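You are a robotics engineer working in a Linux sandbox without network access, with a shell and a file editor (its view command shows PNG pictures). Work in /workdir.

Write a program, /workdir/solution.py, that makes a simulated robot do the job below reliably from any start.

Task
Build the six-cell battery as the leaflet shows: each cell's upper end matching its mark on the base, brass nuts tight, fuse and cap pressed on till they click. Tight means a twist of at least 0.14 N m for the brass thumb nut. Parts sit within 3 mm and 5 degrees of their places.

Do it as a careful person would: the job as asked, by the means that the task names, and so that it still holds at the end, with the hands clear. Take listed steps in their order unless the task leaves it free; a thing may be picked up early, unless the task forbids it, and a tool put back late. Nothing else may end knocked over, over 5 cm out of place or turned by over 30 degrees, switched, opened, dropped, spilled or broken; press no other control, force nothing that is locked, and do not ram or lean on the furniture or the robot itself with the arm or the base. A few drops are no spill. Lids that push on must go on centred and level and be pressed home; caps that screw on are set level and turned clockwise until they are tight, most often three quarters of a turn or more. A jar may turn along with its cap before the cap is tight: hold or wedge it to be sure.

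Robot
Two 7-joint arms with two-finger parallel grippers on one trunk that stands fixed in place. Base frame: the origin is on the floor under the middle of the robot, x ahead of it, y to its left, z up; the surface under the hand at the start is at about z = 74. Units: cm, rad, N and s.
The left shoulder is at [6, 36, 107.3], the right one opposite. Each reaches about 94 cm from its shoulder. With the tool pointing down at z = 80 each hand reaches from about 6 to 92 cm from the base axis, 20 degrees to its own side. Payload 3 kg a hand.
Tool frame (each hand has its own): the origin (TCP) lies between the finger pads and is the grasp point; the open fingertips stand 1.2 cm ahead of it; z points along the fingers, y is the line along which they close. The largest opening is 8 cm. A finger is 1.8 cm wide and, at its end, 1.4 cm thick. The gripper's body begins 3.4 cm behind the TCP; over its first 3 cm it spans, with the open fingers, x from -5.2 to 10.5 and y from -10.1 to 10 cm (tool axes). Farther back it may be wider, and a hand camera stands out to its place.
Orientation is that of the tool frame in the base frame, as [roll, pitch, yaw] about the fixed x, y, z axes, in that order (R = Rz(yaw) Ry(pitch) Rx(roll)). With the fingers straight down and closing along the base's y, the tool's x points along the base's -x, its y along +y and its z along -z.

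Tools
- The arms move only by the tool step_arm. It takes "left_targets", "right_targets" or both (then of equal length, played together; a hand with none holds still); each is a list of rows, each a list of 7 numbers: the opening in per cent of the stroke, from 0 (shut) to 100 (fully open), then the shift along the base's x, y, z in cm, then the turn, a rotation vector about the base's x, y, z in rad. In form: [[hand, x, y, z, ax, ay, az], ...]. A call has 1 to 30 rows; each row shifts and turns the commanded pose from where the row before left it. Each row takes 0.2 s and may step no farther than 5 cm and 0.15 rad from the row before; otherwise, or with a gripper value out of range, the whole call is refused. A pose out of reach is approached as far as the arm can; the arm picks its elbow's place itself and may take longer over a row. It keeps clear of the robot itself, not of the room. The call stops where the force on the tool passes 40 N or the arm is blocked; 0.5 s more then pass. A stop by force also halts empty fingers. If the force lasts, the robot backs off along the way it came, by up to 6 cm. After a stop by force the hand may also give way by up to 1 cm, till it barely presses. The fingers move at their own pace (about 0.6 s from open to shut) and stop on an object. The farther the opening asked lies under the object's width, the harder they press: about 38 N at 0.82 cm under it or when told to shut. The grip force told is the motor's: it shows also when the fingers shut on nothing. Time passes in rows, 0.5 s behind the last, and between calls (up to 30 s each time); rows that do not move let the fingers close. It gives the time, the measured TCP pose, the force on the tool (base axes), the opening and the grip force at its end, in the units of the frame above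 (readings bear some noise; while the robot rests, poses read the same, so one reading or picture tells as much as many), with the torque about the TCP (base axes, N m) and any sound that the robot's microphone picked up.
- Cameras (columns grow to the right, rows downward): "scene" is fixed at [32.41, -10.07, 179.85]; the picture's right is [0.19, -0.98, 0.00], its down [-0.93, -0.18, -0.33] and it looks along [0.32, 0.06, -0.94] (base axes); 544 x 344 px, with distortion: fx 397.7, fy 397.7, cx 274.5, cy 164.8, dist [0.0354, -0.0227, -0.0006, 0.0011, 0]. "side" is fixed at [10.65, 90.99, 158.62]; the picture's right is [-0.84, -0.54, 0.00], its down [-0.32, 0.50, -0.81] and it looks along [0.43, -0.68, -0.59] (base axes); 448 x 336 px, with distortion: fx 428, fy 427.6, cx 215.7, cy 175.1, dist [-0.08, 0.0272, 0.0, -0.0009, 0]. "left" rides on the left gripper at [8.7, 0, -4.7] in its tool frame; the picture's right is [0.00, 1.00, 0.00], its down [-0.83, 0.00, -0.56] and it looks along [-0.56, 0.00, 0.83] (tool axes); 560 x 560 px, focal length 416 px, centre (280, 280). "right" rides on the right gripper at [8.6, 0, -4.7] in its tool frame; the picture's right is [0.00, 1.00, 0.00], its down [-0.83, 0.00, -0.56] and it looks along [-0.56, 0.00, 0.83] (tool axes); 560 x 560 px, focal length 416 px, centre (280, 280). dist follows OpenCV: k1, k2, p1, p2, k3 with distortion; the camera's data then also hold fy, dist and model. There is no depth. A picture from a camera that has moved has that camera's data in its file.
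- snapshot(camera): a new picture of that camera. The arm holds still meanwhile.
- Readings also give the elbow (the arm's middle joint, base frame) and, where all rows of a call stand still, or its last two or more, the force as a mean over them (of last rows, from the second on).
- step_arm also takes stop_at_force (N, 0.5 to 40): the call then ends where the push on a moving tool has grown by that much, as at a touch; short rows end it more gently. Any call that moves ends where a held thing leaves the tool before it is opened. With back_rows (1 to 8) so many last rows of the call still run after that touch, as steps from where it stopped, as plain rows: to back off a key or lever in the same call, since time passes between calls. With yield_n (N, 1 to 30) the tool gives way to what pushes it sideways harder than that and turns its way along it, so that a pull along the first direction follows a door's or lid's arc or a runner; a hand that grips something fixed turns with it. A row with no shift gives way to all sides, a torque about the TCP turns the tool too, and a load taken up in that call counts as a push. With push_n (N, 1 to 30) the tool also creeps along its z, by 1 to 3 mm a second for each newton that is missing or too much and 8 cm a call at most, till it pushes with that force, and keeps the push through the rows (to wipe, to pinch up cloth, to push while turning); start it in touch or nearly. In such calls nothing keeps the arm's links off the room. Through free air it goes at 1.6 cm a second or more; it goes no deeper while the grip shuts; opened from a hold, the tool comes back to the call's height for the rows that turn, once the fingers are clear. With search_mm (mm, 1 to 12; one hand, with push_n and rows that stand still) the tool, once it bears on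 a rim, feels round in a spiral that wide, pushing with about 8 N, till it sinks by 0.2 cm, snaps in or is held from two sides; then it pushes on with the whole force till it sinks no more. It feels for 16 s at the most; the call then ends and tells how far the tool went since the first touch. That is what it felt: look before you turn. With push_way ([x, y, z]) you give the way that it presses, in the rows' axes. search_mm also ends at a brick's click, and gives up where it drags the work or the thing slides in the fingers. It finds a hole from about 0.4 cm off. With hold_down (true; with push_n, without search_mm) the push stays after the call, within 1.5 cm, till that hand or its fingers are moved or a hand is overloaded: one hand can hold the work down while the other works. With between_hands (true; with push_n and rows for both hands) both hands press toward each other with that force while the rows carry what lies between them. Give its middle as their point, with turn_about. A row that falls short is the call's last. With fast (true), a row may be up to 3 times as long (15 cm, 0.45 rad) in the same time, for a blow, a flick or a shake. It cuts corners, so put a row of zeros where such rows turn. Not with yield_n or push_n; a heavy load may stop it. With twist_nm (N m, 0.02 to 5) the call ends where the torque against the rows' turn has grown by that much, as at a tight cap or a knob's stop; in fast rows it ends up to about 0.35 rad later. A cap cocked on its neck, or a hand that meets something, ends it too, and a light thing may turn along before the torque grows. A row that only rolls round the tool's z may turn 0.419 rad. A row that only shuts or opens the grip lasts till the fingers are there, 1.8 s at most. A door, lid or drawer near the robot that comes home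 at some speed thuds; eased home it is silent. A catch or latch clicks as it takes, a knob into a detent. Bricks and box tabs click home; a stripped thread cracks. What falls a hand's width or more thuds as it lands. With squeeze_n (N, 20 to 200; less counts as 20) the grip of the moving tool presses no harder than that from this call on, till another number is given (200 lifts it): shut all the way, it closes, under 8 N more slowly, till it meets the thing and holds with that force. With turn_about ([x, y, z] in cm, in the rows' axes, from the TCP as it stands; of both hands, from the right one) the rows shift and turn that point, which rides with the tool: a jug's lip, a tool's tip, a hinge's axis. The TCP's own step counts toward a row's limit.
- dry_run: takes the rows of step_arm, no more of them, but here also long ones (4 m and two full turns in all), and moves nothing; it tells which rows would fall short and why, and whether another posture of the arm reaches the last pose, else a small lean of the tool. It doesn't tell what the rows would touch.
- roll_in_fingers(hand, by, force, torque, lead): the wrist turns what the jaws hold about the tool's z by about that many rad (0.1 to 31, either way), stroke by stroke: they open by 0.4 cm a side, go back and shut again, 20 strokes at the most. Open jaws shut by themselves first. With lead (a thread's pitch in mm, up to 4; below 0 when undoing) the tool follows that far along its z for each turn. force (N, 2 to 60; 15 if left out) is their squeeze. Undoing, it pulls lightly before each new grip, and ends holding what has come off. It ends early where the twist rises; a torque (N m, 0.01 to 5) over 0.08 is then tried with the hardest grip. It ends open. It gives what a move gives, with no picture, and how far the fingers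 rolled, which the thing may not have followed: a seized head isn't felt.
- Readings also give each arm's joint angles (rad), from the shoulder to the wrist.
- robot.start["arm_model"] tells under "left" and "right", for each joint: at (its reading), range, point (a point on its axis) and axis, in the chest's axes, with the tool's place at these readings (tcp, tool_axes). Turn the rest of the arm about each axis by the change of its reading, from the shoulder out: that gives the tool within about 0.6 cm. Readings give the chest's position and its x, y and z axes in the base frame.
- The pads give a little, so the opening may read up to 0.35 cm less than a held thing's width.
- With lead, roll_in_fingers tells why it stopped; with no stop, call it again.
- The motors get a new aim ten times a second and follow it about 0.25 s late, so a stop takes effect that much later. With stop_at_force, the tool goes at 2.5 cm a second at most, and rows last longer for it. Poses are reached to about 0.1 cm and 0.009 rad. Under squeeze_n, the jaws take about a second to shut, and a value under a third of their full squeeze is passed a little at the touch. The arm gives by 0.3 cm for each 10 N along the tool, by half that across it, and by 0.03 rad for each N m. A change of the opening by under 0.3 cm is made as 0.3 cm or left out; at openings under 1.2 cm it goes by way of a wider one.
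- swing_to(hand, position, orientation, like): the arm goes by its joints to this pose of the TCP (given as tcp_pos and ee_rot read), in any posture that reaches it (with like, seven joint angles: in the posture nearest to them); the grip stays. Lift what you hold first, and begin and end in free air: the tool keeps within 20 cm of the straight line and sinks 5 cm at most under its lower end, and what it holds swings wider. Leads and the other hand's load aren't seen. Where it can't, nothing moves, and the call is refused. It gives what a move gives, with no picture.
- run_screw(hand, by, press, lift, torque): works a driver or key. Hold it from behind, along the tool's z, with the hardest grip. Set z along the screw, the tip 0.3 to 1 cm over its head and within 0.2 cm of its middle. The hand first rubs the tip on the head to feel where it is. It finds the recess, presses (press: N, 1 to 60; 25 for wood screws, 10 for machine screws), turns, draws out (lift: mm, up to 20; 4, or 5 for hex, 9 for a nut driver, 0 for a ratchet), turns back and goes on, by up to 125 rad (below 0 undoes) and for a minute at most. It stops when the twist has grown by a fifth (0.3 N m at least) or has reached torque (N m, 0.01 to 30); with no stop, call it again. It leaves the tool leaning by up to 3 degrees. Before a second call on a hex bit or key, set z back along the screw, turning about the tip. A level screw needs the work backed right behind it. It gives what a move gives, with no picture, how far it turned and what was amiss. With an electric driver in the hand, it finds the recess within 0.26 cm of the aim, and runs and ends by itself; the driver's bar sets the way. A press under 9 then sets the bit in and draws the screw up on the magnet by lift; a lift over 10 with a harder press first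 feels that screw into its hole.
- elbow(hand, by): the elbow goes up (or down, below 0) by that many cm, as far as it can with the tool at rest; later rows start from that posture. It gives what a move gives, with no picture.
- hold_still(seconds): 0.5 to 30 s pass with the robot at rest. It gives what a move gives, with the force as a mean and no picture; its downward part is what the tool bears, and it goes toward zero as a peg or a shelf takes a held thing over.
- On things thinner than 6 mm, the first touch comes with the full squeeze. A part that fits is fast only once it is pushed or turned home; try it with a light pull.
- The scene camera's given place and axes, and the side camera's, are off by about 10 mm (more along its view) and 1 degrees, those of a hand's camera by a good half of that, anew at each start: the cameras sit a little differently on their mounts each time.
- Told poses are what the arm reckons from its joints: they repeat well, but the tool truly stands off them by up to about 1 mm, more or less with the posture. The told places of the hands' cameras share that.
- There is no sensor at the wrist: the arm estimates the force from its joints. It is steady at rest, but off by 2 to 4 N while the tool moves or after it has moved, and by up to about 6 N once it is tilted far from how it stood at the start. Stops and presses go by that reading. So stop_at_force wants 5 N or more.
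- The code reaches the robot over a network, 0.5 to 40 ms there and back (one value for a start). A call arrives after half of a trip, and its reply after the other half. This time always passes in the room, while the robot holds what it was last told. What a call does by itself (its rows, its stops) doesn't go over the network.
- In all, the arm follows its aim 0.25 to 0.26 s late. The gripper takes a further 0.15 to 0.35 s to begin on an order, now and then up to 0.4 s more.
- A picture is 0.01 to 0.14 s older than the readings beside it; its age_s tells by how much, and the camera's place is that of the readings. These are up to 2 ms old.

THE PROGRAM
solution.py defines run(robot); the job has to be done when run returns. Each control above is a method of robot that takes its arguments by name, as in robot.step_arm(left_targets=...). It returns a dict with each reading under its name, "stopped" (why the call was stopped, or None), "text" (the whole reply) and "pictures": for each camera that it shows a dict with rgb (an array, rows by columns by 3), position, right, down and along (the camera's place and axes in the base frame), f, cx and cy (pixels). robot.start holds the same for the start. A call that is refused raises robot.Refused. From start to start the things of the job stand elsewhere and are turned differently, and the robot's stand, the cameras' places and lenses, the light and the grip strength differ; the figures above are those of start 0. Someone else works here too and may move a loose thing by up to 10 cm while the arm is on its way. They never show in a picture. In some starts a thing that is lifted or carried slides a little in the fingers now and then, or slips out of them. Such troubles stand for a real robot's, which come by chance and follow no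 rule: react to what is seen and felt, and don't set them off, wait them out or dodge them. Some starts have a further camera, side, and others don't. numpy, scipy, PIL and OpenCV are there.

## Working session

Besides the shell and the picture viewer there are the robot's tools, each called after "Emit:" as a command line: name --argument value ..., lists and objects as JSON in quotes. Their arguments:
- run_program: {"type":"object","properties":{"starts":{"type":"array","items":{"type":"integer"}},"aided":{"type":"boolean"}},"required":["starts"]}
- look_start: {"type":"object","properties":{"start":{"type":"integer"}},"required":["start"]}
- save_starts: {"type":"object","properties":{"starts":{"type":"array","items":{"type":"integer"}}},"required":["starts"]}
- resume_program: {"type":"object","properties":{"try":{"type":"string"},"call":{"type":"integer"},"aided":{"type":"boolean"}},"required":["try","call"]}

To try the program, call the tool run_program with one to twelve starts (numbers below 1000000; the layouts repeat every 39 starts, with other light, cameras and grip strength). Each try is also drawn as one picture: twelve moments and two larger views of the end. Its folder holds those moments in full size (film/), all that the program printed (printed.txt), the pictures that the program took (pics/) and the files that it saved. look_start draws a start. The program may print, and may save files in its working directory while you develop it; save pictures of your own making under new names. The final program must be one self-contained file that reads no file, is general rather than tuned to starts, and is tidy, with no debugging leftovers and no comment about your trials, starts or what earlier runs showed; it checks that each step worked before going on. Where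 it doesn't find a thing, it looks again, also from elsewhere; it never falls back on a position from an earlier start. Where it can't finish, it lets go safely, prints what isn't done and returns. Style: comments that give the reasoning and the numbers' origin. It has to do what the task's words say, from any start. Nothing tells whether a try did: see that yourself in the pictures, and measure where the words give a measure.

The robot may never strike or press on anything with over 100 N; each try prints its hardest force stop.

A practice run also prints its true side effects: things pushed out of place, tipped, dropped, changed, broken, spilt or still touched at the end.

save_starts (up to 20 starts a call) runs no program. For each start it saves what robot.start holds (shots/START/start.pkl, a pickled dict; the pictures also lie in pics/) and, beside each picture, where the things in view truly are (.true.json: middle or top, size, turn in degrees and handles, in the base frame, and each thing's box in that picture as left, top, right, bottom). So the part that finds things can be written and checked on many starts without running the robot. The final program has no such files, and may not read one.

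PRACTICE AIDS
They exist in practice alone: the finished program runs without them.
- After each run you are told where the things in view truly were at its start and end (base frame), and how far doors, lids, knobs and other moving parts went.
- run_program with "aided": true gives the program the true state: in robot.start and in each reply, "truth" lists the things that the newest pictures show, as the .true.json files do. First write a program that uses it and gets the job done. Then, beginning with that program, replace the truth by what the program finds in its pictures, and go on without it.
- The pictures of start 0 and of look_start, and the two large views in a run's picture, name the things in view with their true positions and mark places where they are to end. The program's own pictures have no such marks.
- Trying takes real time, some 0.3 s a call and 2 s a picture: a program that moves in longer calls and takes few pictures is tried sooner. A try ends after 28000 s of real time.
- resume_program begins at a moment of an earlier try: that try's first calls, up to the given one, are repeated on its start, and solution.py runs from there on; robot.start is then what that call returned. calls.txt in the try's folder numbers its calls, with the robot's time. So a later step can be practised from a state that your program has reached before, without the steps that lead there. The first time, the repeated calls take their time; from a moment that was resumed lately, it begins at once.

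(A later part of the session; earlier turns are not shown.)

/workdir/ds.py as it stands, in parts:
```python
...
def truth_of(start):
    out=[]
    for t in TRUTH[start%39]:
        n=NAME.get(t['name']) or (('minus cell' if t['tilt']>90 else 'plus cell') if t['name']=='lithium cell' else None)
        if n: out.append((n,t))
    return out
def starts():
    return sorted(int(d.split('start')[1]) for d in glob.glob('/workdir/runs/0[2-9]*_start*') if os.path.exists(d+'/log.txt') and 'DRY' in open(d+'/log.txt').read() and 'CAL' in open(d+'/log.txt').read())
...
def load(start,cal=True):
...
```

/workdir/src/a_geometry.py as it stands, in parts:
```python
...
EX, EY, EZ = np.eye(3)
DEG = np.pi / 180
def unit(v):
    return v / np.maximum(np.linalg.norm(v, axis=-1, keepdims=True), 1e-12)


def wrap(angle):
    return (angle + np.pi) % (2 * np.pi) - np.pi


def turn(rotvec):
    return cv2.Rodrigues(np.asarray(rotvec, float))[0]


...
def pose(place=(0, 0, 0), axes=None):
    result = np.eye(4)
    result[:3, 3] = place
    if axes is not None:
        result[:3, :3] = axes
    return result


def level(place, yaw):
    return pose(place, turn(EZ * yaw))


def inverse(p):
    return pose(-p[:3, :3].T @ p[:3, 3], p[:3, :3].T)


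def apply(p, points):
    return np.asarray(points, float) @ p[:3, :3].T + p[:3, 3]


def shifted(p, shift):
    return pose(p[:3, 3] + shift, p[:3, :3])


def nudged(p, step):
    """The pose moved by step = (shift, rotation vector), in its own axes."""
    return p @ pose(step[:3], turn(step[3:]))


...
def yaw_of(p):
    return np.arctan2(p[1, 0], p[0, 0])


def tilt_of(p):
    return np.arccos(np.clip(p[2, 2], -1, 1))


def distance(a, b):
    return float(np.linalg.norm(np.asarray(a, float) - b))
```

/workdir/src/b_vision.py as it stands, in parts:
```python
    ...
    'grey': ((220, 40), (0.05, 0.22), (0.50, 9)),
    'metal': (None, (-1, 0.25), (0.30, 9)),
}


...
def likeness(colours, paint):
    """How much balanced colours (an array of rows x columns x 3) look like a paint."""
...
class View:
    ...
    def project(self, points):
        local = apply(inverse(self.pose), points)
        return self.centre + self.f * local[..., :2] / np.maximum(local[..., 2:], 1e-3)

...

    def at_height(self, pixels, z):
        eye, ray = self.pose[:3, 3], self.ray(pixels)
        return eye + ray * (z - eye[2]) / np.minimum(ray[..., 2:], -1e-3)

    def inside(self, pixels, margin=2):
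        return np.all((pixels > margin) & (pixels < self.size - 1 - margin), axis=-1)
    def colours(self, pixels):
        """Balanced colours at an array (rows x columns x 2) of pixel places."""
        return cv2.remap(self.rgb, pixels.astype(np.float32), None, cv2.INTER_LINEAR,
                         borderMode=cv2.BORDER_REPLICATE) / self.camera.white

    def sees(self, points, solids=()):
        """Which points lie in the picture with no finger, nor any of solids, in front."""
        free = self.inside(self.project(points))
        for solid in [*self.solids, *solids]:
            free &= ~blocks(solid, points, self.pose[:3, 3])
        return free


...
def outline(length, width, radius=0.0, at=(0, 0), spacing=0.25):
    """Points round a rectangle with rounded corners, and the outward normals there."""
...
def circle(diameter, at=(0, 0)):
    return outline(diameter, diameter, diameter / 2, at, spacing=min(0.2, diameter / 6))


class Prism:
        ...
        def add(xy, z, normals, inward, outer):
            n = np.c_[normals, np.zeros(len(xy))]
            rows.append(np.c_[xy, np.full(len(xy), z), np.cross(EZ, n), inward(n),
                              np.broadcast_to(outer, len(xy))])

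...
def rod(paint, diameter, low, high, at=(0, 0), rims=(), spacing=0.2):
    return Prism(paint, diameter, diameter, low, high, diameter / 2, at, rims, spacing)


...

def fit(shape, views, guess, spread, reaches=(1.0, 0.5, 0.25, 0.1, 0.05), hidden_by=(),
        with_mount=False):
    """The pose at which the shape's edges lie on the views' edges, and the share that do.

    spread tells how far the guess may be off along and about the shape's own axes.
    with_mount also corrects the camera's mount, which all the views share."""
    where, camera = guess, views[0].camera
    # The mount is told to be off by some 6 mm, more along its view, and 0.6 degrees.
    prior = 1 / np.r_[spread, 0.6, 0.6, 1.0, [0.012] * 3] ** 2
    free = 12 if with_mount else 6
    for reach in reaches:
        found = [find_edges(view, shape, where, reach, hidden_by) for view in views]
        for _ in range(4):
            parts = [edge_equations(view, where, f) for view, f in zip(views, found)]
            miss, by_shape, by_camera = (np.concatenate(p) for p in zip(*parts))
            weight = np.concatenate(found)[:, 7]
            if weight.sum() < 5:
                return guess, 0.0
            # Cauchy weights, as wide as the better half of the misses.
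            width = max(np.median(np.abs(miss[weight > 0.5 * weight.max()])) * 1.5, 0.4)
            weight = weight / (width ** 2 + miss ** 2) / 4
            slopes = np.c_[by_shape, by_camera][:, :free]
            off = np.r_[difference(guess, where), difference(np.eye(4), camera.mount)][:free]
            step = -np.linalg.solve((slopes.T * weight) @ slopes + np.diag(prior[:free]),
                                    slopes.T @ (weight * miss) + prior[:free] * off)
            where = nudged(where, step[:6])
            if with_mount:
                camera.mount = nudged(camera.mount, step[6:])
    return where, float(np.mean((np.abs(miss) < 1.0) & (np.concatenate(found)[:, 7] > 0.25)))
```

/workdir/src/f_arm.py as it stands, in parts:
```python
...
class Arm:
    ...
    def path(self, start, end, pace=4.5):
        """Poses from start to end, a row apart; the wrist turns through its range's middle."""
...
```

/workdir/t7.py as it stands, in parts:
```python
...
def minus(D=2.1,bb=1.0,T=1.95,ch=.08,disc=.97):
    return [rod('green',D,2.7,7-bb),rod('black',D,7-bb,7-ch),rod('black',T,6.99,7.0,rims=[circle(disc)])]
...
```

```bash
cd /workdir && ls runs/015_start36 runs/013_start36; tail -30 runs/015_start36/log.txt | cut -c1-330; cat exp/e4.py exp/e7.py
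```

```text
runs/013_start36:
calls.txt
film
film.png
kept.pkl
log.txt
pics
printed.txt
solution.py

runs/015_start36:
calls.txt
film
film.png
kept.pkl
log.txt
pics
printed.txt
solution.py
  55.5     step_arm {'right_targets': 5, 'stop_at_force': 12} t=341.0 L[39.96, 50.01, 108.0] F[0.6, -0.5, 2.3] w4.75 R[61.84, -9.12, 86.14] F[-0.2, 0.7, -0.1] w1.87 | stopped in row 5 (right hand): the force on the tool changed by as much as was asked; the commanded pose now lies on the row's line, as far along as the tool got
  55.5 PECK 12 (-0.17, 0) False [-0.196 -0.004 10.869] [-0.2  0.7 -0.1]
  56.4     step_arm {'right_targets': 1} t=341.7 L[39.97, 50.01, 108.0] F[0.6, -0.5, 2.2] w4.75 R[61.83, -9.36, 86.68] F[-0.5, 1.6, -0.2] w1.87 | 
  56.9     step_arm {'right_targets': 1} t=342.5 L[39.96, 50.01, 108.0] F[0.6, -0.5, 2.3] w4.75 R[61.95, -9.34, 86.38] F[-2.2, 1.7, -1.0] w1.87 | 
  57.4     step_arm {'right_targets': 2} t=343.4 L[39.96, 50.0, 108.01] F[0.7, -0.3, 2.4] w4.75 R[62.0, -9.43, 86.42] F[0.0, 0.0, 0.9] w1.87 | 
  57.9     step_arm {'right_targets': 2} t=344.3 L[39.96, 50.01, 108.0] F[0.7, -0.1, 2.4] w4.75 R[62.02, -9.3, 86.43] F[1.6, -0.8, -0.1] w1.87 | 
  58.4     step_arm {'right_targets': 2} t=345.2 L[39.94, 50.01, 108.01] F[0.9, -0.2, 2.4] w4.75 R[62.02, -9.34, 86.41] F[-1.2, 2.0, 0.1] w1.87 | 
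  61.1     step_arm {'right_targets': 5, 'stop_at_force': 12} t=347.0 L[39.96, 50.01, 108.0] F[1.2, -0.4, 2.2] w4.75 R[62.07, -9.33, 86.14] F[0.8, 0.4, 0.5] w1.87 | stopped in row 5 (right hand): the force on the tool changed by as much as was asked; the commanded pose now lies on the row's line, as far along as the tool got
  61.1 PECK 12 (0, 0.17) False [-0.004  0.233 10.87 ] [0.8 0.4 0.5]
  62.1     step_arm {'right_targets': 1} t=347.7 L[39.96, 50.0, 108.01] F[0.5, -0.2, 1.9] w4.75 R[61.78, -9.36, 86.62] F[0.3, 0.6, 0.3] w1.87 | 
  62.6     step_arm {'right_targets': 1} t=348.4 L[39.96, 50.01, 108.0] F[0.4, -0.1, 1.8] w4.75 R[61.56, -9.31, 86.38] F[0.6, 0.7, 0.7] w1.87 | 
  63.3     step_arm {'right_targets': 2} t=349.3 L[39.96, 50.01, 108.0] F[0.8, -0.2, 1.9] w4.75 R[61.67, -9.32, 86.43] F[-0.1, 0.6, 1.6] w1.87 | 
  66.0     step_arm {'right_targets': 5, 'stop_at_force': 12} t=351.0 L[39.96, 50.01, 108.0] F[0.7, 0.0, 1.9] w4.75 R[61.72, -9.3, 86.14] F[-0.3, -0.5, 1.9] w1.87 | stopped in row 5 (right hand): the force on the tool changed by as much as was asked; the commanded pose now lies on the row's line, as far along as the tool got
  66.0 PECK 12 (0, -0.17) False [-0.013 -0.108 10.87 ] [-0.3 -0.5  1.9]
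  67.2     step_arm {'right_targets': 1} t=351.8 L[39.98, 50.0, 108.0] F[0.8, -0.1, 1.7] w4.75 R[61.82, -9.34, 86.58] F[0.4, -0.4, -0.3] w1.87 | 
  67.6 TRUTH [('battery base', [62.4, -1.5, 79.4], -95.0, 0)]
  68.0     picture 5 right
  68.0 INHAND nut [-0.016 -0.011  0.005 -0.012  0.017  0.   ] 0.73
  68.7     step_arm {'right_targets': 1} t=352.6 L[39.95, 50.01, 108.0] F[0.5, -0.1, 2.0] w4.75 R[61.79, -9.55, 86.2] F[0.8, 1.4, 0.4] w1.87 | 
 115.7     step_arm {'right_targets': 3, 'push_n': 8, 'search_mm': 4} t=369.9 L[39.94, 50.02, 108.01] F[0.9, -0.8, 2.6] w4.75 R[61.87, -9.88, 85.78] F[-1.5, 4.0, 6.8] w1.87 | the right tool went since the first touch: [0.07, -0.29, -0.02]
 115.7 PECK search (0.25, 0) [ 0.557  0.105 10.509]
 116.2 TRUTH [('battery base', [60.8, -1.8, 79.4], -83.0, 0)]
 118.5     step_arm {'right_targets': 1} t=370.6 L[39.97, 50.0, 108.0] F[1.0, -1.0, 2.6] w4.75 R[61.9, -10.19, 86.12] F[-0.5, 2.4, -5.0] w1.87 | 
 121.1     step_arm {'right_targets': 1} t=371.4 L[39.97, 50.0, 108.0] F[1.2, -1.0, 2.5] w4.75 R[62.1, -9.43, 86.31] F[1.0, -1.1, -3.2] w1.87 | 
 123.0     step_arm {'right_targets': 2} t=372.3 L[39.97, 49.99, 108.01] F[1.1, -1.1, 2.5] w4.75 R[62.18, -9.32, 86.36] F[2.1, -2.8, -0.7] w1.87 | 
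 125.6     step_arm {'right_targets': 2} t=373.2 L[39.96, 50.0, 108.0] F[1.1, -0.5, 2.1] w4.75 R[62.08, -9.37, 86.21] F[1.9, -3.9, -1.3] w1.87 | 
 178.7     step_arm {'right_targets': 3, 'push_n': 8, 'search_mm': 4} t=390.4 L[39.94, 50.01, 108.01] F[0.7, 0.4, 1.5] w4.75 R[62.18, -9.38, 85.83] F[-1.8, 3.2, 9.0] w1.87 | the right tool went since the first touch: [0.07, 0.03, 0.06]
 178.7 PECK search (0, 0.25) [ 0.028  0.356 10.56 ]
 179.4 TRUTH [('battery base', [59.8, -1.5, 79.5], -76.0, 2)]
 181.8     step_arm {'right_targets': 1} t=391.1 L[39.96, 50.02, 108.0] F[0.5, 0.1, 1.7] w4.75 R[62.24, -9.61, 86.24] F[0.5, 1.4, -4.8] w1.89 | 
def run(robot):
    rig,L,R=setup(robot)
    base=level([62.5,-1.2,74.0],-95.4*DEG); stack=full_stack()
    for c,x in (([53.7,-4.9,74],8.2),([51,.9,74],-8.2)):
        name='nut'
        w=level(c,0); G=pose([0,0,1.4],tool_axes(0))
        R.opening=4
        w=measure(R,name,w,at_z(w@G,91),spread=[.5,.5,.5,.02,.02,.01]); w=level(w[:3,3],0)
        G=pose([0,0,1.4],tool_axes(-5*DEG))
        R.move(at_z(w@G,91),shifted(w@G,3*EZ)); R.move(w@G,stop_at_force=6)
        R.grip(0)
        R.move(shifted(R.aim,2*EZ),pace=1); R.move(at_z(R.aim,93))
        held=in_hand(R,name,inverse(G))
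        spin=yaw_of(inverse(held)@pose(axes=DOWN)); held=held@level([0,0,0],spin+np.pi/2)
        hover=base@pose([x,0,14])@inverse(held)
        base=measure(R,'base',base,hover,((0,4,0),(0,-4,0)),hidden=lambda:[p.solid(R.pose@held,.05) for p in SHAPES[name]],shape=stack)
        base=level(base[:3,3],yaw_of(base))
        R.settle(base@pose([x,0,11.2])@inverse(held)); R.look()
        ok=R.move(base@pose([x,0,10.2])@inverse(held),pace=.15,stop_at_force=5)
        R.look(); log('OK',ok,difference(base@pose([x,0,0]),R.pose@held))
        for k in range(4):
            r=rig.call('roll_in_fingers',hand='right',by=31,force=15,torque=0.22,lead=0.8)
            log('TEXT',r['text'])
            R.look(); log('OK',difference(base@pose([x,0,0]),R.pose@held)); truth(R,'base nut')
            if r['stopped'] or 'twist' in r['text']: break
        R.aim=R.pose; R.opening=4
        R.move(at_z(R.aim,93))
        break
def run(robot):
    rig,L,R=setup(robot)
    base=level([62.5,-1.2,74.0],-95.4*DEG); stack=full_stack()
    # cap
    name='cap'; w=level([71.4,-7.3,74],94*DEG); G=pose([0,0,1.7],tool_axes(0)); R.opening=3.5
    w=measure(R,name,w,at_z(w@G,91),spread=[.5,.5,.5,.005,.005,.1]); w=level(w[:3,3],yaw_of(w))
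    G=pose([0,0,1.7],tool_axes(-90*DEG)); R.opening=4
    G=pose([0,0,1.7],tool_axes(90*DEG))
    R.move(at_z(w@G,91),shifted(w@G,3*EZ)); R.move(w@G,stop_at_force=6)
    R.grip(0)
    R.move(shifted(R.aim,2*EZ),pace=1); R.move(at_z(R.aim,93))
    held=in_hand(R,name,inverse(G))
    hover=spot(base,[SOCKET_X,0,14])@inverse(held)
    base=measure(R,'base',base,hover,((0,4,0),(0,-4,0)),hidden=lambda:[p.solid(R.pose@held,.05) for p in SHAPES[name]],shape=top_stack())
    R.settle(spot(base,[SOCKET_X,0,11.2])@inverse(held),[held[:3,3]]); R.look()
    for f in (8,16,28):
        ok=R.move(spot(base,[SOCKET_X,0,9.2])@inverse(held),pace=.15,stop_at_force=f); log('OK',f,ok,difference(base@pose([SOCKET_X,0,0]),R.pose@held)); R.look(); truth(R,'cap')
    R.grip(4); R.move(at_z(R.aim,93)); truth(R,'cap base')
    # stage the fuse
    name='fuse'; w=level([78.8,-5.7,74],29*DEG); G=pose([0,-.6,1.35],tool_axes(90*DEG)); R.opening=4.5
    w=measure(R,name,w,at_z(w@G,91),spread=[.5,.5,.5,.005,.005,.1]); w=level(w[:3,3],yaw_of(w))
    R.move(at_z(w@G,91),shifted(w@G,3*EZ)); R.move(w@G,stop_at_force=6)
    R.grip(0); R.move(at_z(R.aim,90))
    w=level([45,-18,74.15],90*DEG); R.move(at_z(w@G,90),shifted(w@G,2*EZ)); R.move(w@G,stop_at_force=6); R.grip(4.5); R.move(at_z(R.aim,90))
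```

```bash
cd /workdir && grep -h "roll_in" runs/01*/log.txt | cut -c1-900; ./lg 014 | grep -v "^ *[0-9.]* *'right'" | cut -c1-420 | tail -32
```

```text
 189.0     roll_in_fingers {'hand': 'right', 'by': 31, 'force': 15, 'torque': 0.22, 'lead': 0.8} t=376.7 L[39.97, 49.98, 108.02] F[1.9, 0.6, 0.7] w4.75 R[61.82, -9.44, 85.65] F[0.7, 1.6, -0.6] w3.1 | fingers rolled: 20.595 / strokes: 7
 287.7     roll_in_fingers {'hand': 'right', 'by': 31, 'force': 15, 'torque': 0.22, 'lead': 0.8} t=436.4 L[39.97, 49.98, 108.02] F[1.4, -1.2, 0.6] w4.75 R[61.7, -9.5, 85.52] F[1.8, 0.3, 0.1] w3.1 | fingers rolled: 15.708 / strokes: 6
 386.9     roll_in_fingers {'hand': 'right', 'by': 31, 'force': 15, 'torque': 0.22, 'lead': 0.8} t=495.6 L[39.97, 49.97, 108.02] F[1.8, -0.3, 1.6] w4.75 R[61.63, -9.54, 85.45] F[0.8, 0.7, 1.2] w3.1 | fingers rolled: 10.559 / strokes: 6 / stopped: the twist at the wrist rose to the torque asked for
  50.5 OK first [-0.047 -0.072 10.735 -0.002  0.001  0.382] [ 0.07  0.18 -0.02]
  52.6     picture 9 right
  52.6 NUT [ 0.007 -0.011 10.461] 0.6097560975609756
  53.0 TRUTH [('battery base', [62.5, -1.2, 79.4], -95.0, 0), ('battery cover', [62.5, -1.2, 83.5], -96.0, 0), ('brass thumb nut', [61.7, -9.4, 85.1], 56.0, 0), ('brass thumb nut', [51.0, 0.9, 74.6], -24.0, 0)]
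  77.1     picture 10 right
  77.1 NUT True [ 0.041 -0.027 10.402] 0.6060606060606061 [-0.16  0.07  0.01] -149.90097730963447
  77.4 TRUTH [('battery base', [62.4, -1.2, 79.4], -95.0, 0), ('battery cover', [62.4, -1.2, 83.5], -96.0, 0), ('brass thumb nut', [61.7, -9.4, 85.0], 116.0, 0), ('brass thumb nut', [51.0, 0.9, 74.6], -24.0, 0)]
  87.4     picture 11 right
  87.4 NUT False [ 0.081 -0.019 10.402] 0.2909090909090909 [ 0.    0.18 -0.08] 94.94937159765882
  87.7 TRUTH [('battery base', [62.4, -1.2, 79.4], -95.0, 0), ('battery cover', [62.4, -1.2, 83.5], -96.0, 0), ('brass thumb nut', [61.7, -9.4, 85.0], 61.0, 0), ('brass thumb nut', [51.0, 0.9, 74.6], -24.0, 0)]
  89.9     picture 12 right
  90.5     picture 13 right
  90.6 FIT nut [51.047  1.106 74.109] rot [0.064 1.033 0.   ] 0.78
  91.9     picture 14 right
  91.9 before [-0.006  0.026  0.021  0.     0.     0.   ]
  92.8     picture 15 right
  92.8 after [ 0.044 -0.088  0.002  0.     0.     0.   ]
  95.0     picture 16 right
  95.0 INHAND nut [ 0.098  0.03   0.08  -0.004  0.009  0.   ] 0.71
  99.6     picture 17 right
 100.6     picture 18 right
 101.2 FIT base [62.423 -1.09  73.987] rot [  0.39    0.129 -95.739] 0.6
 103.8     picture 19 right
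 108.7     picture 20 right
 108.7 OK False [ 0.03   0.005 10.607 -0.001  0.008 -0.475]
 133.3 OK first [ 0.002  0.047 10.596 -0.009  0.013  0.577] [ 0.02  0.06 -0.01]
 134.9     picture 21 right
 134.9 NUT [-0.075 -0.019 10.635] 0.7710843373493976
 135.2 TRUTH [('battery base', [62.5, -1.3, 79.4], -96.0, 0), ('battery cover', [62.5, -1.2, 83.5], -96.0, 0), ('brass thumb nut', [61.7, -9.4, 85.0], 61.0, 0), ('brass thumb nut', [63.2, 6.9, 85.0], -85.0, 0)]
 147.4     picture 22 right
 147.4 NUT False [ 0.056 -0.037 10.506] 0.3072289156626506 [-0.02  0.31  0.03] 101.7602456203015
 147.9 TRUTH [('battery base', [62.4, -1.2, 79.4], -95.0, 0), ('battery cover', [62.4, -1.2, 83.5], -95.0, 0), ('brass thumb nut', [61.7, -9.4, 85.0], 61.0, 0), ('brass thumb nut', [63.2, 6.9, 85.0], -133.0, 0)]
```

```bash
cd /workdir && mkdir -p old && cp -r src old/src1
python3 - <<'E'
p='/workdir/src/a_geometry.py'; s=open(p).read()
s=s.replace('''def nudged(p, step):''','''def at_height(p, z):
    return shifted(p, EZ * (z - p[2, 3]))


def nudged(p, step):''')
open(p,'w').write(s)
p='/workdir/src/b_vision.py'; s=open(p).read()
s=s.replace('''    def at_height(self, pixels, z):
        eye, ray = self.pose[:3, 3], self.ray(pixels)
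        return eye + ray * (z - eye[2]) / np.minimum(ray[..., 2:], -1e-3)

''','')
s=s.replace('''def fit(shape, views, guess, spread, reaches=(1.0, 0.5, 0.25, 0.1, 0.05), hidden_by=(),
        with_mount=False):
    """The pose at which the shape's edges lie on the views' edges, and the share that do.

    spread tells how far the guess may be off along and about the shape's own axes.
    with_mount also corrects the camera's mount, which all the views share."""
    where, camera = guess, views[0].camera
    # The mount is told to be off by some 6 mm, more along its view, and 0.6 degrees.
    prior = 1 / np.r_[spread, 0.6, 0.6, 1.0, [0.012] * 3] ** 2
    free = 12 if with_mount else 6
''','''def fit(shape, views, guess, spread, reaches, hidden_by=(), frame=None, with_mount=False):
    """The pose at which the shape's edges lie on the views' edges, and the share that do.

    spread tells how far the guess may be off along and about the axes of frame (or its own).
    with_mount also corrects the camera's mount, which all the views share."""
    where, camera = guess, views[0].camera
    seen_from = np.eye(4) if frame is None else inverse(frame) @ guess
    carry = np.eye(12)
    carry[:3, :3] = carry[3:6, 3:6] = seen_from[:3, :3]
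    carry[:3, 3:6] = np.cross(seen_from[:3, 3], seen_from[:3, :3].T).T
    free = 12 if with_mount else 6
    # The mount is told to be off by some 6 mm, more along its view, and 0.6 degrees.
    prior = ((carry.T / np.r_[spread, 0.6, 0.6, 1.0, [0.012] * 3] ** 2) @ carry)[:free, :free]
''')
s=s.replace('''            step = -np.linalg.solve((slopes.T * weight) @ slopes + np.diag(prior[:free]),
                                    slopes.T @ (weight * miss) + prior[:free] * off)
''','''            step = -np.linalg.solve((slopes.T * weight) @ slopes + prior, slopes.T @ (weight * miss) + prior @ off)
''')
s=s.replace("""    'metal': (None, (-1, 0.25), (0.30, 9)),
""","""    'metal': (None, (-1, 0.25), (0.30, 9)),
    'table': (None, (-1, 0.12), (0.62, 1.4)),
""")
open(p,'w').write(s)
E
cat > src/c_parts.py <<'E'
# ---------------------------------------------------------------------------
# The kit, as measured in close-up pictures. In each part's frame z is up from its
# underside, and x runs along the battery.
# ---------------------------------------------------------------------------

class Kind:
    """A kind of part: its prisms, the main body first.

    alike: how many turns about its z look the same (0 if it is round).
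    sign: the prism that gives it away from above.
    floor: the least score that counts as a find; a clear view scores twice that."""

    def __init__(self, name, shape, alike, sign=0, floor=0.33):
        self.name, self.shape, self.alike, self.sign, self.floor = name, shape, alike, sign, floor
        self.faces = [prism.faces(0.25) for prism in shape]
        self.surface = np.vstack(self.faces)[:, :3]
        self.middle = np.r_[shape[0].corners.mean(0), (shape[0].low + shape[0].high) / 2]
        self.long = np.ptp(self.surface[:, 0]) > 10


POST_X, POST_TOP = 8.2, 10.8
CELL_X = np.arange(6) * 2.4 - 6
MARK_Y = -2.0
SOCKET_X, FUSE_X = -4.0, 3.2
POST_HOLES = [circle(0.56, (x, 0)) for x in (-POST_X, POST_X)]
POSTS = [rod('metal', 0.5, 1.0, POST_TOP - 0.1, (x, 0)) for x in (-POST_X, POST_X)]


def cell(name, bottom, top, floor):
    return Kind(name, [rod('green', 2.1, 1.1, 5.9), rod(bottom, 2.1, 0.08, 1.1), rod(top, 2.1, 5.9, 6.9),
                       rod(top, 1.9, 6.95, 7.0, rims=[circle(0.96)])], 0, sign=2, floor=floor)


BASE = Kind('base', [Prism('orange', 19.2, 5.2, 0.2, 1.0, 0.6,
                           rims=[outline(1.8, 0.9, 0, (x, MARK_Y)) for x in CELL_X]), *POSTS], 1, floor=0.3)
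LINK = Kind('link strip', [Prism('blue', 18, 2.8, 0, 0.6, 0.3, rims=[
    *POST_HOLES, *[outline(3.8, 1.2, 0.45, (x, 0)) for x in (-4.8, 0, 4.8)]])], 2)
BLACK = Kind('black holder', [Prism('black', 18, 2.8, 0, 1.2, 0.3, rims=[
    *POST_HOLES, *[circle(2.17, (x, 0)) for x in CELL_X]])], 2)
GREY = Kind('grey holder', [Prism('grey', 18, 2.8, 0, 1.2, 0.3, rims=[
    *POST_HOLES, *[circle(1.58, (x, 0)) for x in CELL_X]])], 2)
BOARD = Kind('contact board', [
    Prism('green', 18, 2.8, 0, 0.2, 0.3, rims=[*POST_HOLES, *[outline(0.84, 1.4, 0, (x, 0)) for x in (-6.4, 6.4)]]),
    Prism('brass', 1.6, 0.84, 0.2, 2.0, 0.05, (SOCKET_X, 0), spacing=0.15),
    Prism('black', 3.6, 1.4, 0.2, 1.7, 0.1, (FUSE_X, 0))], 1, floor=0.28)
COVER = Kind('cover', [Prism('orange', 18.4, 3.2, 0, 1.0, 0.5, rims=[
    *POST_HOLES, outline(1.72, 0.95, 0, (SOCKET_X, 0)), outline(3.76, 1.52, 0, (FUSE_X, 0))])], 1)
# Cells are named for the end that is up: red is plus, black is minus.
PLUS, MINUS = cell('plus cell', 'black', 'red', 0.2), cell('minus cell', 'red', 'black', 0.14)
NUT = Kind('nut', [rod('brass', 1.98, 0.38, 1.12, spacing=0.15), rod('brass', 1.3, 0, 0.38, spacing=0.15),
                   rod('brass', 1.88, 1.14, 1.2, rims=[circle(0.61)], spacing=0.1)], 0)
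CAP = Kind('cap', [Prism('red', 2.15, 1.35, 0.03, 1.56, 0.17, spacing=0.12)], 2)
# The fuse is described lying flat, with its blades along +y; FUSE_UP stands it on its body's foot.
FUSE = Kind('fuse', [Prism('purple', 2.85, 1.95, 0.03, 0.87, 0.05, (0, -0.6), spacing=0.15),
                     *[Prism('metal', 0.8, 1.2, 0.39, 0.51, 0, (x, 1.0), spacing=0.15) for x in (-0.8, 0.8)]], 1)
FUSE_UP = pose(axes=turn(-np.pi / 2 * EX)) @ pose((0, -0.4, -0.45))
CELLS = (PLUS, MINUS)
# Tall parts come first: knowing them tells which views of the others are hidden.
KIT = (*CELLS, LINK, BLACK, GREY, BOARD, COVER, NUT, CAP, FUSE)


class Part:
    def __init__(self, kind, where):
        self.kind, self.pose = kind, where
        self.inspected = False

    @property
    def middle(self):
        return apply(self.pose, self.kind.middle)

    @property
    def points(self):
        return apply(self.pose, self.kind.surface)

    def solids(self, margin=0.1):
        shape = [rod(None, 2.1, 0, 7)] if self.kind in CELLS else self.kind.shape
        return [prism.solid(self.pose, margin) for prism in shape]

    def gap(self, points):
        """The least distance from this part's surface to any of the points."""
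        return np.min(cKDTree(self.points).query(points)[0])
E
cat > src/d_find.py <<'E'
# ---------------------------------------------------------------------------
# Finding the parts
# ---------------------------------------------------------------------------

TABLE = 74.0
# Maps of the bench: rows run along x, columns along y.
MAP_CORNER, MAP_STEP, MAP_SIZE = np.array([24.0, -63.0]), 0.3, (290, 440)
MAP_XY = MAP_CORNER + MAP_STEP * np.moveaxis(np.indices(MAP_SIZE), 0, -1)
# Parts lie on the table, on 0.6 cm boards, or (strips) on the tray's 1.4 cm rails.
SHELVES = (0, 0.6, 1.4)


def on_plane(view, image, corner, down, rows):
    """A view's image as it would lie on a plane: rows along down, columns along y."""
    camera = np.array([[view.f, 0, view.centre[0]], [0, view.f, view.centre[1]], [0, 0, 1]])
    plane = np.column_stack([MAP_STEP * EY, MAP_STEP * down, corner - view.pose[:3, 3]])
    return cv2.warpPerspective(image, camera @ view.pose[:3, :3].T @ plane, (MAP_SIZE[1], rows),
                               flags=cv2.INTER_LINEAR | cv2.WARP_INVERSE_MAP)


def past_hand(view):
    """An image that is 1 where the view looks past the fingers and what they hold."""
    pixels = np.stack(np.meshgrid(*[np.linspace(3, n - 4, 70) for n in view.size]), -1)
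    free = view.sees(view.pose[:3, 3] + 30 * view.ray(pixels)).astype(np.float32)
    return cv2.resize(cv2.erode(free, np.ones((3, 3))), tuple(view.size))


def paint_maps(views, paint, heights):
    """For each height over the table, the share of the views that see the paint at each place."""
    sums = np.zeros((len(heights), *MAP_SIZE, 2), np.float32)
    for view in views:
        free = past_hand(view)
        image = np.dstack([likeness(view.rgb / view.camera.white, paint) * free, free])
        sums += [on_plane(view, image, np.r_[MAP_CORNER, TABLE + height], EX, MAP_SIZE[0]) for height in heights]
    return sums[..., 0] / np.maximum(sums[..., 1], 2)


def proposals(kind, views, count):
    """The poses, likeliest first, where the part's sign fills its patch and ends round it."""
    sign = kind.shape[kind.sign]
    length, width = np.ptp(sign.points, axis=0)
    shelves = SHELVES[:3 if kind.long else 2]
    # The sides show the same paint, so the patch is fullest a little under the top.
    images = paint_maps(views, sign.paint, np.add(shelves, 0.3 * sign.low + 0.7 * sign.high))
    half = int(length / 2 / MAP_STEP) + 5
    x, y = np.mgrid[-half:half + 1, -half:half + 1] * MAP_STEP
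    best, found = np.zeros(MAP_SIZE, np.float32), np.zeros((*MAP_SIZE, 2))
    for yaw in np.arange(0, np.pi, 1.3 / length) if kind.alike else [0]:
        along, across = x * np.cos(yaw) + y * np.sin(yaw), y * np.cos(yaw) - x * np.sin(yaw)
        outside = np.maximum(np.abs(along) - length / 2, np.abs(across) - width / 2)
        patch, ring = outside < 0, (outside > 0.4) & (outside < 1.2)
        kernel = patch / patch.sum() - ring / ring.sum()
        if kind is GREY:
            # Furniture may be the same grey, but has no row of holes.
            holes = np.hypot(along[..., None] - CELL_X, across[..., None]).min(-1) < 0.7
            kernel += 0.7 * (patch / patch.sum() - holes / holes.sum())
        for shelf, image in zip(shelves, images):
            score = cv2.filter2D(image, -1, kernel)
            found[score > best] = shelf, yaw
            best = np.maximum(best, score)
    floor = max(0.08, 0.3 * best.max())
    while count and best.max() > floor:
        peak = np.unravel_index(best.argmax(), MAP_SIZE)
        shelf, yaw = found[peak]
        yield level((*MAP_XY[peak], TABLE + shelf), yaw) @ pose(-kind.middle * (1, 1, 0)), best[peak]
        cv2.circle(best, (int(peak[1]), int(peak[0])), int((1.3 + length / 4) / MAP_STEP), 0, -1)
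        count -= 1


def painted_share(kind, views, where, hidden_by=()):
    """How much of the part's surface shows its own paint, if the part is there."""
    shares = [np.zeros(1)]
    solids = [prism.solid(where, -0.04) for prism in kind.shape]
    for k, faces in enumerate(kind.faces):
        faces = faces[::len(kind.surface) // 400 + 1]
        points, normals = apply(where, faces[:, :3]), faces[:, 3:] @ where[:3, :3].T
        for view in views:
            seen = points[np.sum(unit(view.pose[:3, 3] - points) * normals, axis=1) > 0.3]
            seen = seen[view.sees(seen, [*solids[:k], *solids[k + 1:], *hidden_by])]
            if len(seen):
                shares.append(likeness(view.colours(view.project(seen)[None]), kind.shape[k].paint)[0])
    return float(np.concatenate(shares).mean())


def best_views(kind, views, where, hidden_by=(), count=5):
    """The views that show a part largest and whole."""
    points = apply(where, kind.surface[::len(kind.surface) // 30])
    merit = [view.sees(points, hidden_by).mean() ** 2 / distance(view.pose[:3, 3], where[:3, 3]) for view in views]
    return [views[k] for k in np.argsort(merit)[::-1][:count] if merit[k] > 0.2 * max(merit)]


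def about_middle(kind, where, rotvec):
    return where @ pose(kind.middle) @ pose(axes=turn(rotvec)) @ pose(-kind.middle)


def other_guesses(kind, guess):
    """Where else to start a fit: a shelf higher or lower, turned, or leaning on some edge."""
    guesses = [shifted(guess, EZ * z) for z in (-0.6, 0.6) if guess[2, 3] + z > TABLE - 0.4]
    if kind in (LINK, BLACK, GREY, BOARD, COVER):
        guesses += [about_middle(kind, guess, EX * roll) for roll in (0.3, -0.3, 0.6, -0.6)]
    if kind in (CAP, FUSE):
        guesses += [about_middle(kind, guess, EZ * yaw) for yaw in (0.8, -0.8, 1.6)]
    if kind in (CAP, FUSE, NUT):
        guesses += [about_middle(kind, guess, turn(EZ * bearing) @ EX * 0.5) for bearing in np.arange(6) * np.pi / 3]
    return guesses


def match(kind, views, guess, reach, hidden_by=(), thorough=True):
    """The part's pose within reach cm of a guess, and a score from 0 to 1 for edges and paint.

    Edges that run side by side are easily taken for each other, so the lean stays fixed
    while the search is wide, and a thorough search starts from several guesses."""
    views = best_views(kind, views, guess, hidden_by)
    best = guess, 0.0
    if not views:
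        return best
    spin = 0.3 if kind.alike else 0.001
    tip = 0.1 if kind in KIT and kind not in CELLS else 0.003
    for start in [guess, *other_guesses(kind, guess)][:None if thorough else 1]:
        rough = fit(kind.shape, views, start, [reach] * 3 + [1e-4, 2 * tip if kind.long else 1e-4, spin],
                    reach * np.array([1, 0.6, 0.35]), hidden_by)[0]
        for flip in (0, np.pi)[:1 + (kind.alike == 1)]:
            where, share = fit(kind.shape, views, about_middle(kind, rough, flip * EZ),
                               [0.2, 0.2, 0.2, tip, tip, spin], (0.15, 0.07), hidden_by)
            # Lying level is by far the commonest, so a lean has to earn its place.
            score = share * painted_share(kind, views, where, hidden_by) * (1 - 0.2 * min(tilt_of(where), 1))
            best = max(best, (where, score), key=lambda result: result[1])
        if best[1] > 2 * kind.floor:
            break
    return best


def hiding(parts, place):
    """The solids of the tall parts that may stand between a camera and a place."""
    return [solid for part in parts
            if part.points[:, 2].max() > TABLE + 5 and 1.5 < distance(part.middle[:2], place[:2]) < 18
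            for solid in part.solids()]


def search(kind, views, count, known):
    """Up to count parts of a kind that are not among the known ones."""
    guesses = []
    for guess, contrast in proposals(kind, views, count + 8):
        middle = apply(guess, kind.middle)
        if all(part.gap(middle) > 1.1 for part in known):
            hidden_by = hiding(known, middle)
            share = painted_share(kind, best_views(kind, views, guess, hidden_by), guess, hidden_by)
            if share > 0.15:
                guesses.append((share * contrast, guess, hidden_by))
    guesses = sorted(guesses, key=lambda guess: -guess[0])[:count + 2]
    found = []
    for thorough in (False, True):
        for k, (_, guess, hidden_by) in enumerate(guesses):
            clear = [j for j, (_, score) in enumerate(found) if score > 2 * kind.floor]
            if len(clear) < count and k not in clear:
                found[k:k + 1] = [match(kind, views, guess, 1.0 if kind.long else 0.5, hidden_by, thorough)]
    parts = []
    for where, score in sorted(found, key=lambda result: -result[1]):
        part = Part(kind, where)
        part.score = score  #DBG
        if score > kind.floor and all(other.gap(part.middle) > 1.1 for other in parts):
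            parts.append(part)
    return parts[:count]
E
cat > src/e_room.py <<'E'
# ---------------------------------------------------------------------------
# What else stands on the bench
# ---------------------------------------------------------------------------

# The leaflets lean back by 30 degrees and reach some 26 cm over the table.
LEAFLET_WAY, LEAFLET_TOP = np.array([np.sin(30 * DEG), 0, np.cos(30 * DEG)]), 26


def disc(radius):
    return cv2.getStructuringElement(cv2.MORPH_ELLIPSE, (2 * round(radius / MAP_STEP) + 1,) * 2)


def map_cells(points):
    cells = np.rint((points[..., :2] - MAP_CORNER) / MAP_STEP).astype(int)
    return np.clip(cells[..., 0], 0, MAP_SIZE[0] - 1), np.clip(cells[..., 1], 0, MAP_SIZE[1] - 1)


def agreement(views, corners, down, rows):
    """For parallel planes, how well (up to 1) the views agree on a pattern at each place.

    The cameras stood mostly side by side, so it is the changes along y that tell depth."""
    totals = np.zeros((len(corners), rows, MAP_SIZE[1], 3), np.float32)
    own, counts = np.zeros((2, len(corners), rows, MAP_SIZE[1]), np.float32)
    for view in views:
        image = np.dstack([np.sqrt(cv2.GaussianBlur(view.rgb, (0, 0), 1.2) / view.camera.white), past_hand(view)])
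        for k, corner in enumerate(corners):
            layer = on_plane(view, image, corner, down, rows)
            seen = cv2.erode((layer[..., 3] > 0.99).astype(np.float32), np.ones((9, 9)))
            slope = cv2.Sobel(layer[..., :3], -1, 1, 0, scale=1 / 8)
            energy = np.einsum('ijk,ijk->ij', slope, slope)
            # The small term keeps the grain on plain surfaces from counting as a pattern.
            gain = seen / np.sqrt(cv2.blur(energy, (7, 7)) + 2e-4)
            totals[k] += slope * gain[..., None]
            own[k] += energy * gain ** 2
            counts[k] += seen
    pairs = np.einsum('hijk,hijk->hij', totals, totals) - own
    return np.array([cv2.blur(layer, (7, 7)) for layer in pairs]) / np.maximum(counts * (counts - 1), 6)


class Room:
    """Maps of heights over the table without the kit: the leaflets, and the low clutter.

    The clutter's map is only good to a centimetre or so: it guides choices, but rules none out."""

    def __init__(self, views, parts):
        feet = np.arange(70, 106, 0.5)
        scores = agreement(views, [np.r_[x, MAP_CORNER[1], TABLE] + 2 * LEAFLET_WAY for x in feet], LEAFLET_WAY, 60)
        scores = cv2.blur(scores.mean(1), (21, 1))
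        self.scores = scores  #DBG
        foot = np.where(scores.max(0) > 0.17, feet[scores.argmax(0)], 200).astype(np.float32)
        # Their plain margins show no pattern, so each gets 3 cm more on both sides.
        foot = cv2.erode(cv2.medianBlur(foot[None], 5), np.ones((1, 21)))
        self.leaflets = np.clip((MAP_XY[..., 0] - foot) * LEAFLET_WAY[2] / LEAFLET_WAY[0], 0, LEAFLET_TOP)

        heights = np.arange(0, 7, 0.4)
        scores = agreement(views, [np.r_[MAP_CORNER, TABLE + height] for height in heights], EX, MAP_SIZE[0])
        clutter = np.where(scores.max(0) > 0.45, heights[scores.argmax(0)], 0).astype(np.float32)
        clutter = np.maximum(cv2.medianBlur(clutter, 5), 0.6 * (paint_maps(views, 'wood', [0.6])[0] > 0.5))
        for part in parts:
            under = np.full(MAP_SIZE, 99, np.float32)
            np.minimum.at(under, map_cells(part.points), part.points[:, 2] - TABLE)
            clutter = np.minimum(clutter, cv2.erode(under, disc(1.8)))
        self.clutter = clutter.astype(np.float32)

        bare = (paint_maps(views, 'table', [0])[0] > 0.55) & (self.clutter < 0.5) & (self.leaflets == 0)
        self.bare = cv2.morphologyEx(bare.astype(np.uint8), cv2.MORPH_CLOSE, disc(0.6)) > 0


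class Relief:
    """Heights that the hand has to stay over, with a narrow and a wide margin to the sides."""

    def __init__(self, room, parts):
        heights = room.leaflets.astype(np.float32)
        for part in parts:
            points = part.points
            np.maximum.at(heights, map_cells(points), points[:, 2] - TABLE)
        self.narrow, self.wide = cv2.dilate(heights, disc(0.3)), cv2.dilate(heights, disc(1.2))
        self.clutter = room.clutter


def headroom(heights, points):
    """By how much the lowest of the points stays over a map of heights."""
    return float(np.min(points[:, 2] - TABLE - heights[map_cells(points)]))
E
cat > troom.py <<'E'
from ds import *
import time
rows=[]
for s in [int(a) for a in sys.argv[1:]]:
    S,C=load(s); V=S['left']+S['right']; t0=time.time()
    P=parts_of(s); t0=time.time()
    R=Room(V,P); print(s,time.time()-t0)
    ims=[on_plane(v,np.dstack([v.rgb/v.camera.white,past_hand(v)]).astype(np.float32),np.r_[MAP_CORNER,74.],EX,MAP_SIZE[0]) for v in V]
    w=np.array([i[...,3]>0.99 for i in ims]); med=np.nanmedian(np.where(w[...,None],np.array(ims)[...,:3],np.nan),0)
    o=np.clip(np.nan_to_num(med)*180,0,255).astype(np.uint8)[...,::-1]
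    h=np.maximum(R.clutter,R.leaflets)
    col=cv2.applyColorMap(np.clip(np.sqrt(h/27)*255,0,255).astype(np.uint8),cv2.COLORMAP_TURBO)
    col[R.bare]=255
    g=cv2.cvtColor(cv2.resize(np.clip(R.scores*500,0,255).astype(np.uint8),(440,290),interpolation=0),cv2.COLOR_GRAY2BGR)
    rows.append(np.hstack([x[::-1,::-1] for x in (o,col,g)]))
cv2.imwrite('tmp/m.png',np.vstack(rows))
E
python3 - <<'E'
p='/workdir/ds.py'; s=open(p).read()
s+='''
KINDS={k.name:k for k in (BASE,*KIT)}
def parts_of(start):
    f=f'/workdir/tmp/parts{start}.pkl'
    if not os.path.exists(f):
        S,C=load(start); V=S['left']+S['right']; known=[]
        for k in (BASE,*KIT): known+=search(k,V,sum(n==k.name for n,t in truth_of(start)),known)
        pickle.dump([(p.kind.name,p.pose) for p in known],open(f,'wb'))
    return [Part(KINDS[n],w) for n,w in pickle.load(open(f,'rb'))]
'''
open(p,'w').write(s)
E
cat > tfind.py <<'E'
from ds import *
import time
names=[a for a in sys.argv[1:] if not a.isdigit()] or list(KINDS)
for s in [int(a) for a in sys.argv[1:] if a.isdigit()] or starts():
    S,C=load(s); V=S['left']+S['right']; t0=time.time(); out=[]; known=[]
    for n in names:
        T=[t for m,t in truth_of(s) if m==n]; K=KINDS[n]
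        P=search(K,V,len(T),known); known+=P; F=[(p.pose,p.score) for p in P]
        o=[]
        for k,(w,sc) in enumerate(F):
            c=apply(w,(K.surface.min(0)+K.surface.max(0))/2)
            t=min(T,key=lambda t:distance(t['centre'],c)); d=distance(t['centre'],c)
            dy=wrap(yaw_of(w)-t['yaw']*DEG)/DEG
            if K.alike==2: dy=(dy+90)%180-90
            if K.alike==0: dy=0
            tt=abs(t['tilt']-90) if n=='fuse' else t['tilt']%180
            bad=d>.35 or abs(dy)>5 or abs(tilt_of(w)/DEG-tt)>6
            o.append(f"{sc:.2f}"+(f"!d{d:.1f}y{dy:.0f}t{tilt_of(w)/DEG:.0f}/{tt}" if bad else ''))
        if len(F)<len(T): o.append('MISSING')
        out.append(n[:4]+' '+','.join(o))
    if len(names)==len(KINDS): pickle.dump([(p.kind.name,p.pose) for p in known],open(f'/workdir/tmp/parts{s}.pkl','wb'))
    print(s,' '.join(out),f'{time.time()-t0:.0f}s',flush=True)
E
export OMP_NUM_THREADS=1 OPENBLAS_NUM_THREADS=1; (python3 tfind.py 39 40 41 42 43 44 45 > tmp/a.txt 2>&1 & python3 tfind.py 46 47 48 49 50 51 52 > tmp/b.txt 2>&1; wait); cat tmp/a.txt tmp/b.txt; python3 troom.py 39 44 45 52 2>&1 | grep -v -i "warn\|nanmed"
```

```text
39 base 0.83 plus 0.64,0.59,0.39 minu 0.48,0.48,0.46 link 0.88 blac 0.93 grey 0.78 cont MISSING cove 0.92 nut 0.82,0.73 cap 0.86 fuse 0.79 15s
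40 base 0.76 plus 0.49,0.41,0.37 minu 0.34,0.33,0.32 link 0.93 blac 0.89 grey 0.88 cont 0.62 cove 0.95 nut 0.76,0.65!d0.5y0t34/0 cap 0.79 fuse 0.87 13s
41 base 0.72 plus 0.52,0.47,0.42 minu 0.32,0.29,0.28 link 0.95 blac 0.94 grey 0.85 cont 0.74 cove 0.99 nut 0.72,0.71 cap 0.85 fuse 0.75 11s
42 base 0.75 plus 0.50,0.45,0.42 minu 0.39,0.38,0.37 link 0.87 blac 0.85 grey 0.79 cont 0.70 cove 0.93 nut 0.78,0.75 cap 0.87 fuse 0.75 10s
43 base 0.69 plus 0.54,0.47!d0.4y0t0/0,0.46 minu 0.37,0.33,0.31 link 0.84 blac 0.77 grey 0.76 cont 0.63 cove 0.85 nut 0.69,0.41!d0.3y0t6/0 cap 0.87 fuse 0.55 13s
44 base 0.72 plus 0.57,0.46,0.44 minu 0.40,0.37,0.37 link 0.91 blac 0.93 grey 0.88 cont 0.68 cove 0.88 nut 0.79,0.71 cap 0.89 fuse 0.79 9s
45 base 0.61 plus 0.42,0.36,0.32 minu 0.27,0.24,0.23 link 0.80 blac 0.67 grey 0.86 cont 0.58 cove 0.73 nut 0.69,0.48!d0.5y0t30/0 cap 0.46!d0.4y2t1/0 fuse 0.74 14s
46 base 0.64 plus 0.46,0.44,0.29 minu 0.35,0.31,0.30 link 0.91 blac 0.92 grey 0.68 cont 0.67 cove 0.87 nut 0.69,0.63 cap 0.82 fuse 0.75!d0.1y0t9/3 14s
47 base 0.69 plus 0.40,0.40,0.39 minu 0.38,0.32,0.32 link 0.92 blac 0.96 grey 0.85 cont 0.72 cove 0.87 nut 0.77,0.74 cap 0.83 fuse 0.80 11s
48 base 0.71 plus 0.57,0.45,0.37 minu 0.29,0.29,0.28 link 0.92 blac 0.92 grey 0.86 cont 0.74 cove 0.98 nut 0.82,0.74 cap 0.96 fuse 0.79 12s
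49 base 0.72 plus 0.62,0.46,0.33 minu 0.40,0.38,0.35 link 0.82 blac 0.65 grey 0.74 cont 0.60 cove 0.80 nut 0.73,0.71 cap 0.81 fuse 0.76 13s
50 base 0.64 plus 0.59,0.47,0.42 minu 0.38,0.34,0.32 link 0.82 blac 0.87 grey 0.85 cont 0.64 cove 0.92 nut 0.75,0.71 cap 0.89 fuse 0.76 9s
51 base 0.68 plus 0.60,0.44,0.44 minu 0.35,0.32,0.31 link 0.91 blac 0.90 grey 0.88 cont 0.73 cove 0.95 nut 0.76,0.68 cap 0.75 fuse 0.69 9s
52 base 0.78 plus 0.52,0.46,0.37 minu 0.40,0.36,0.34 link 0.75 blac 0.83 grey 0.76 cont 0.66 cove 0.92 nut 0.84,0.78 cap 0.94 fuse 0.81 10s
39 2.925377607345581
44 2.581059694290161
45 2.4966976642608643
52 2.780088424682617
```

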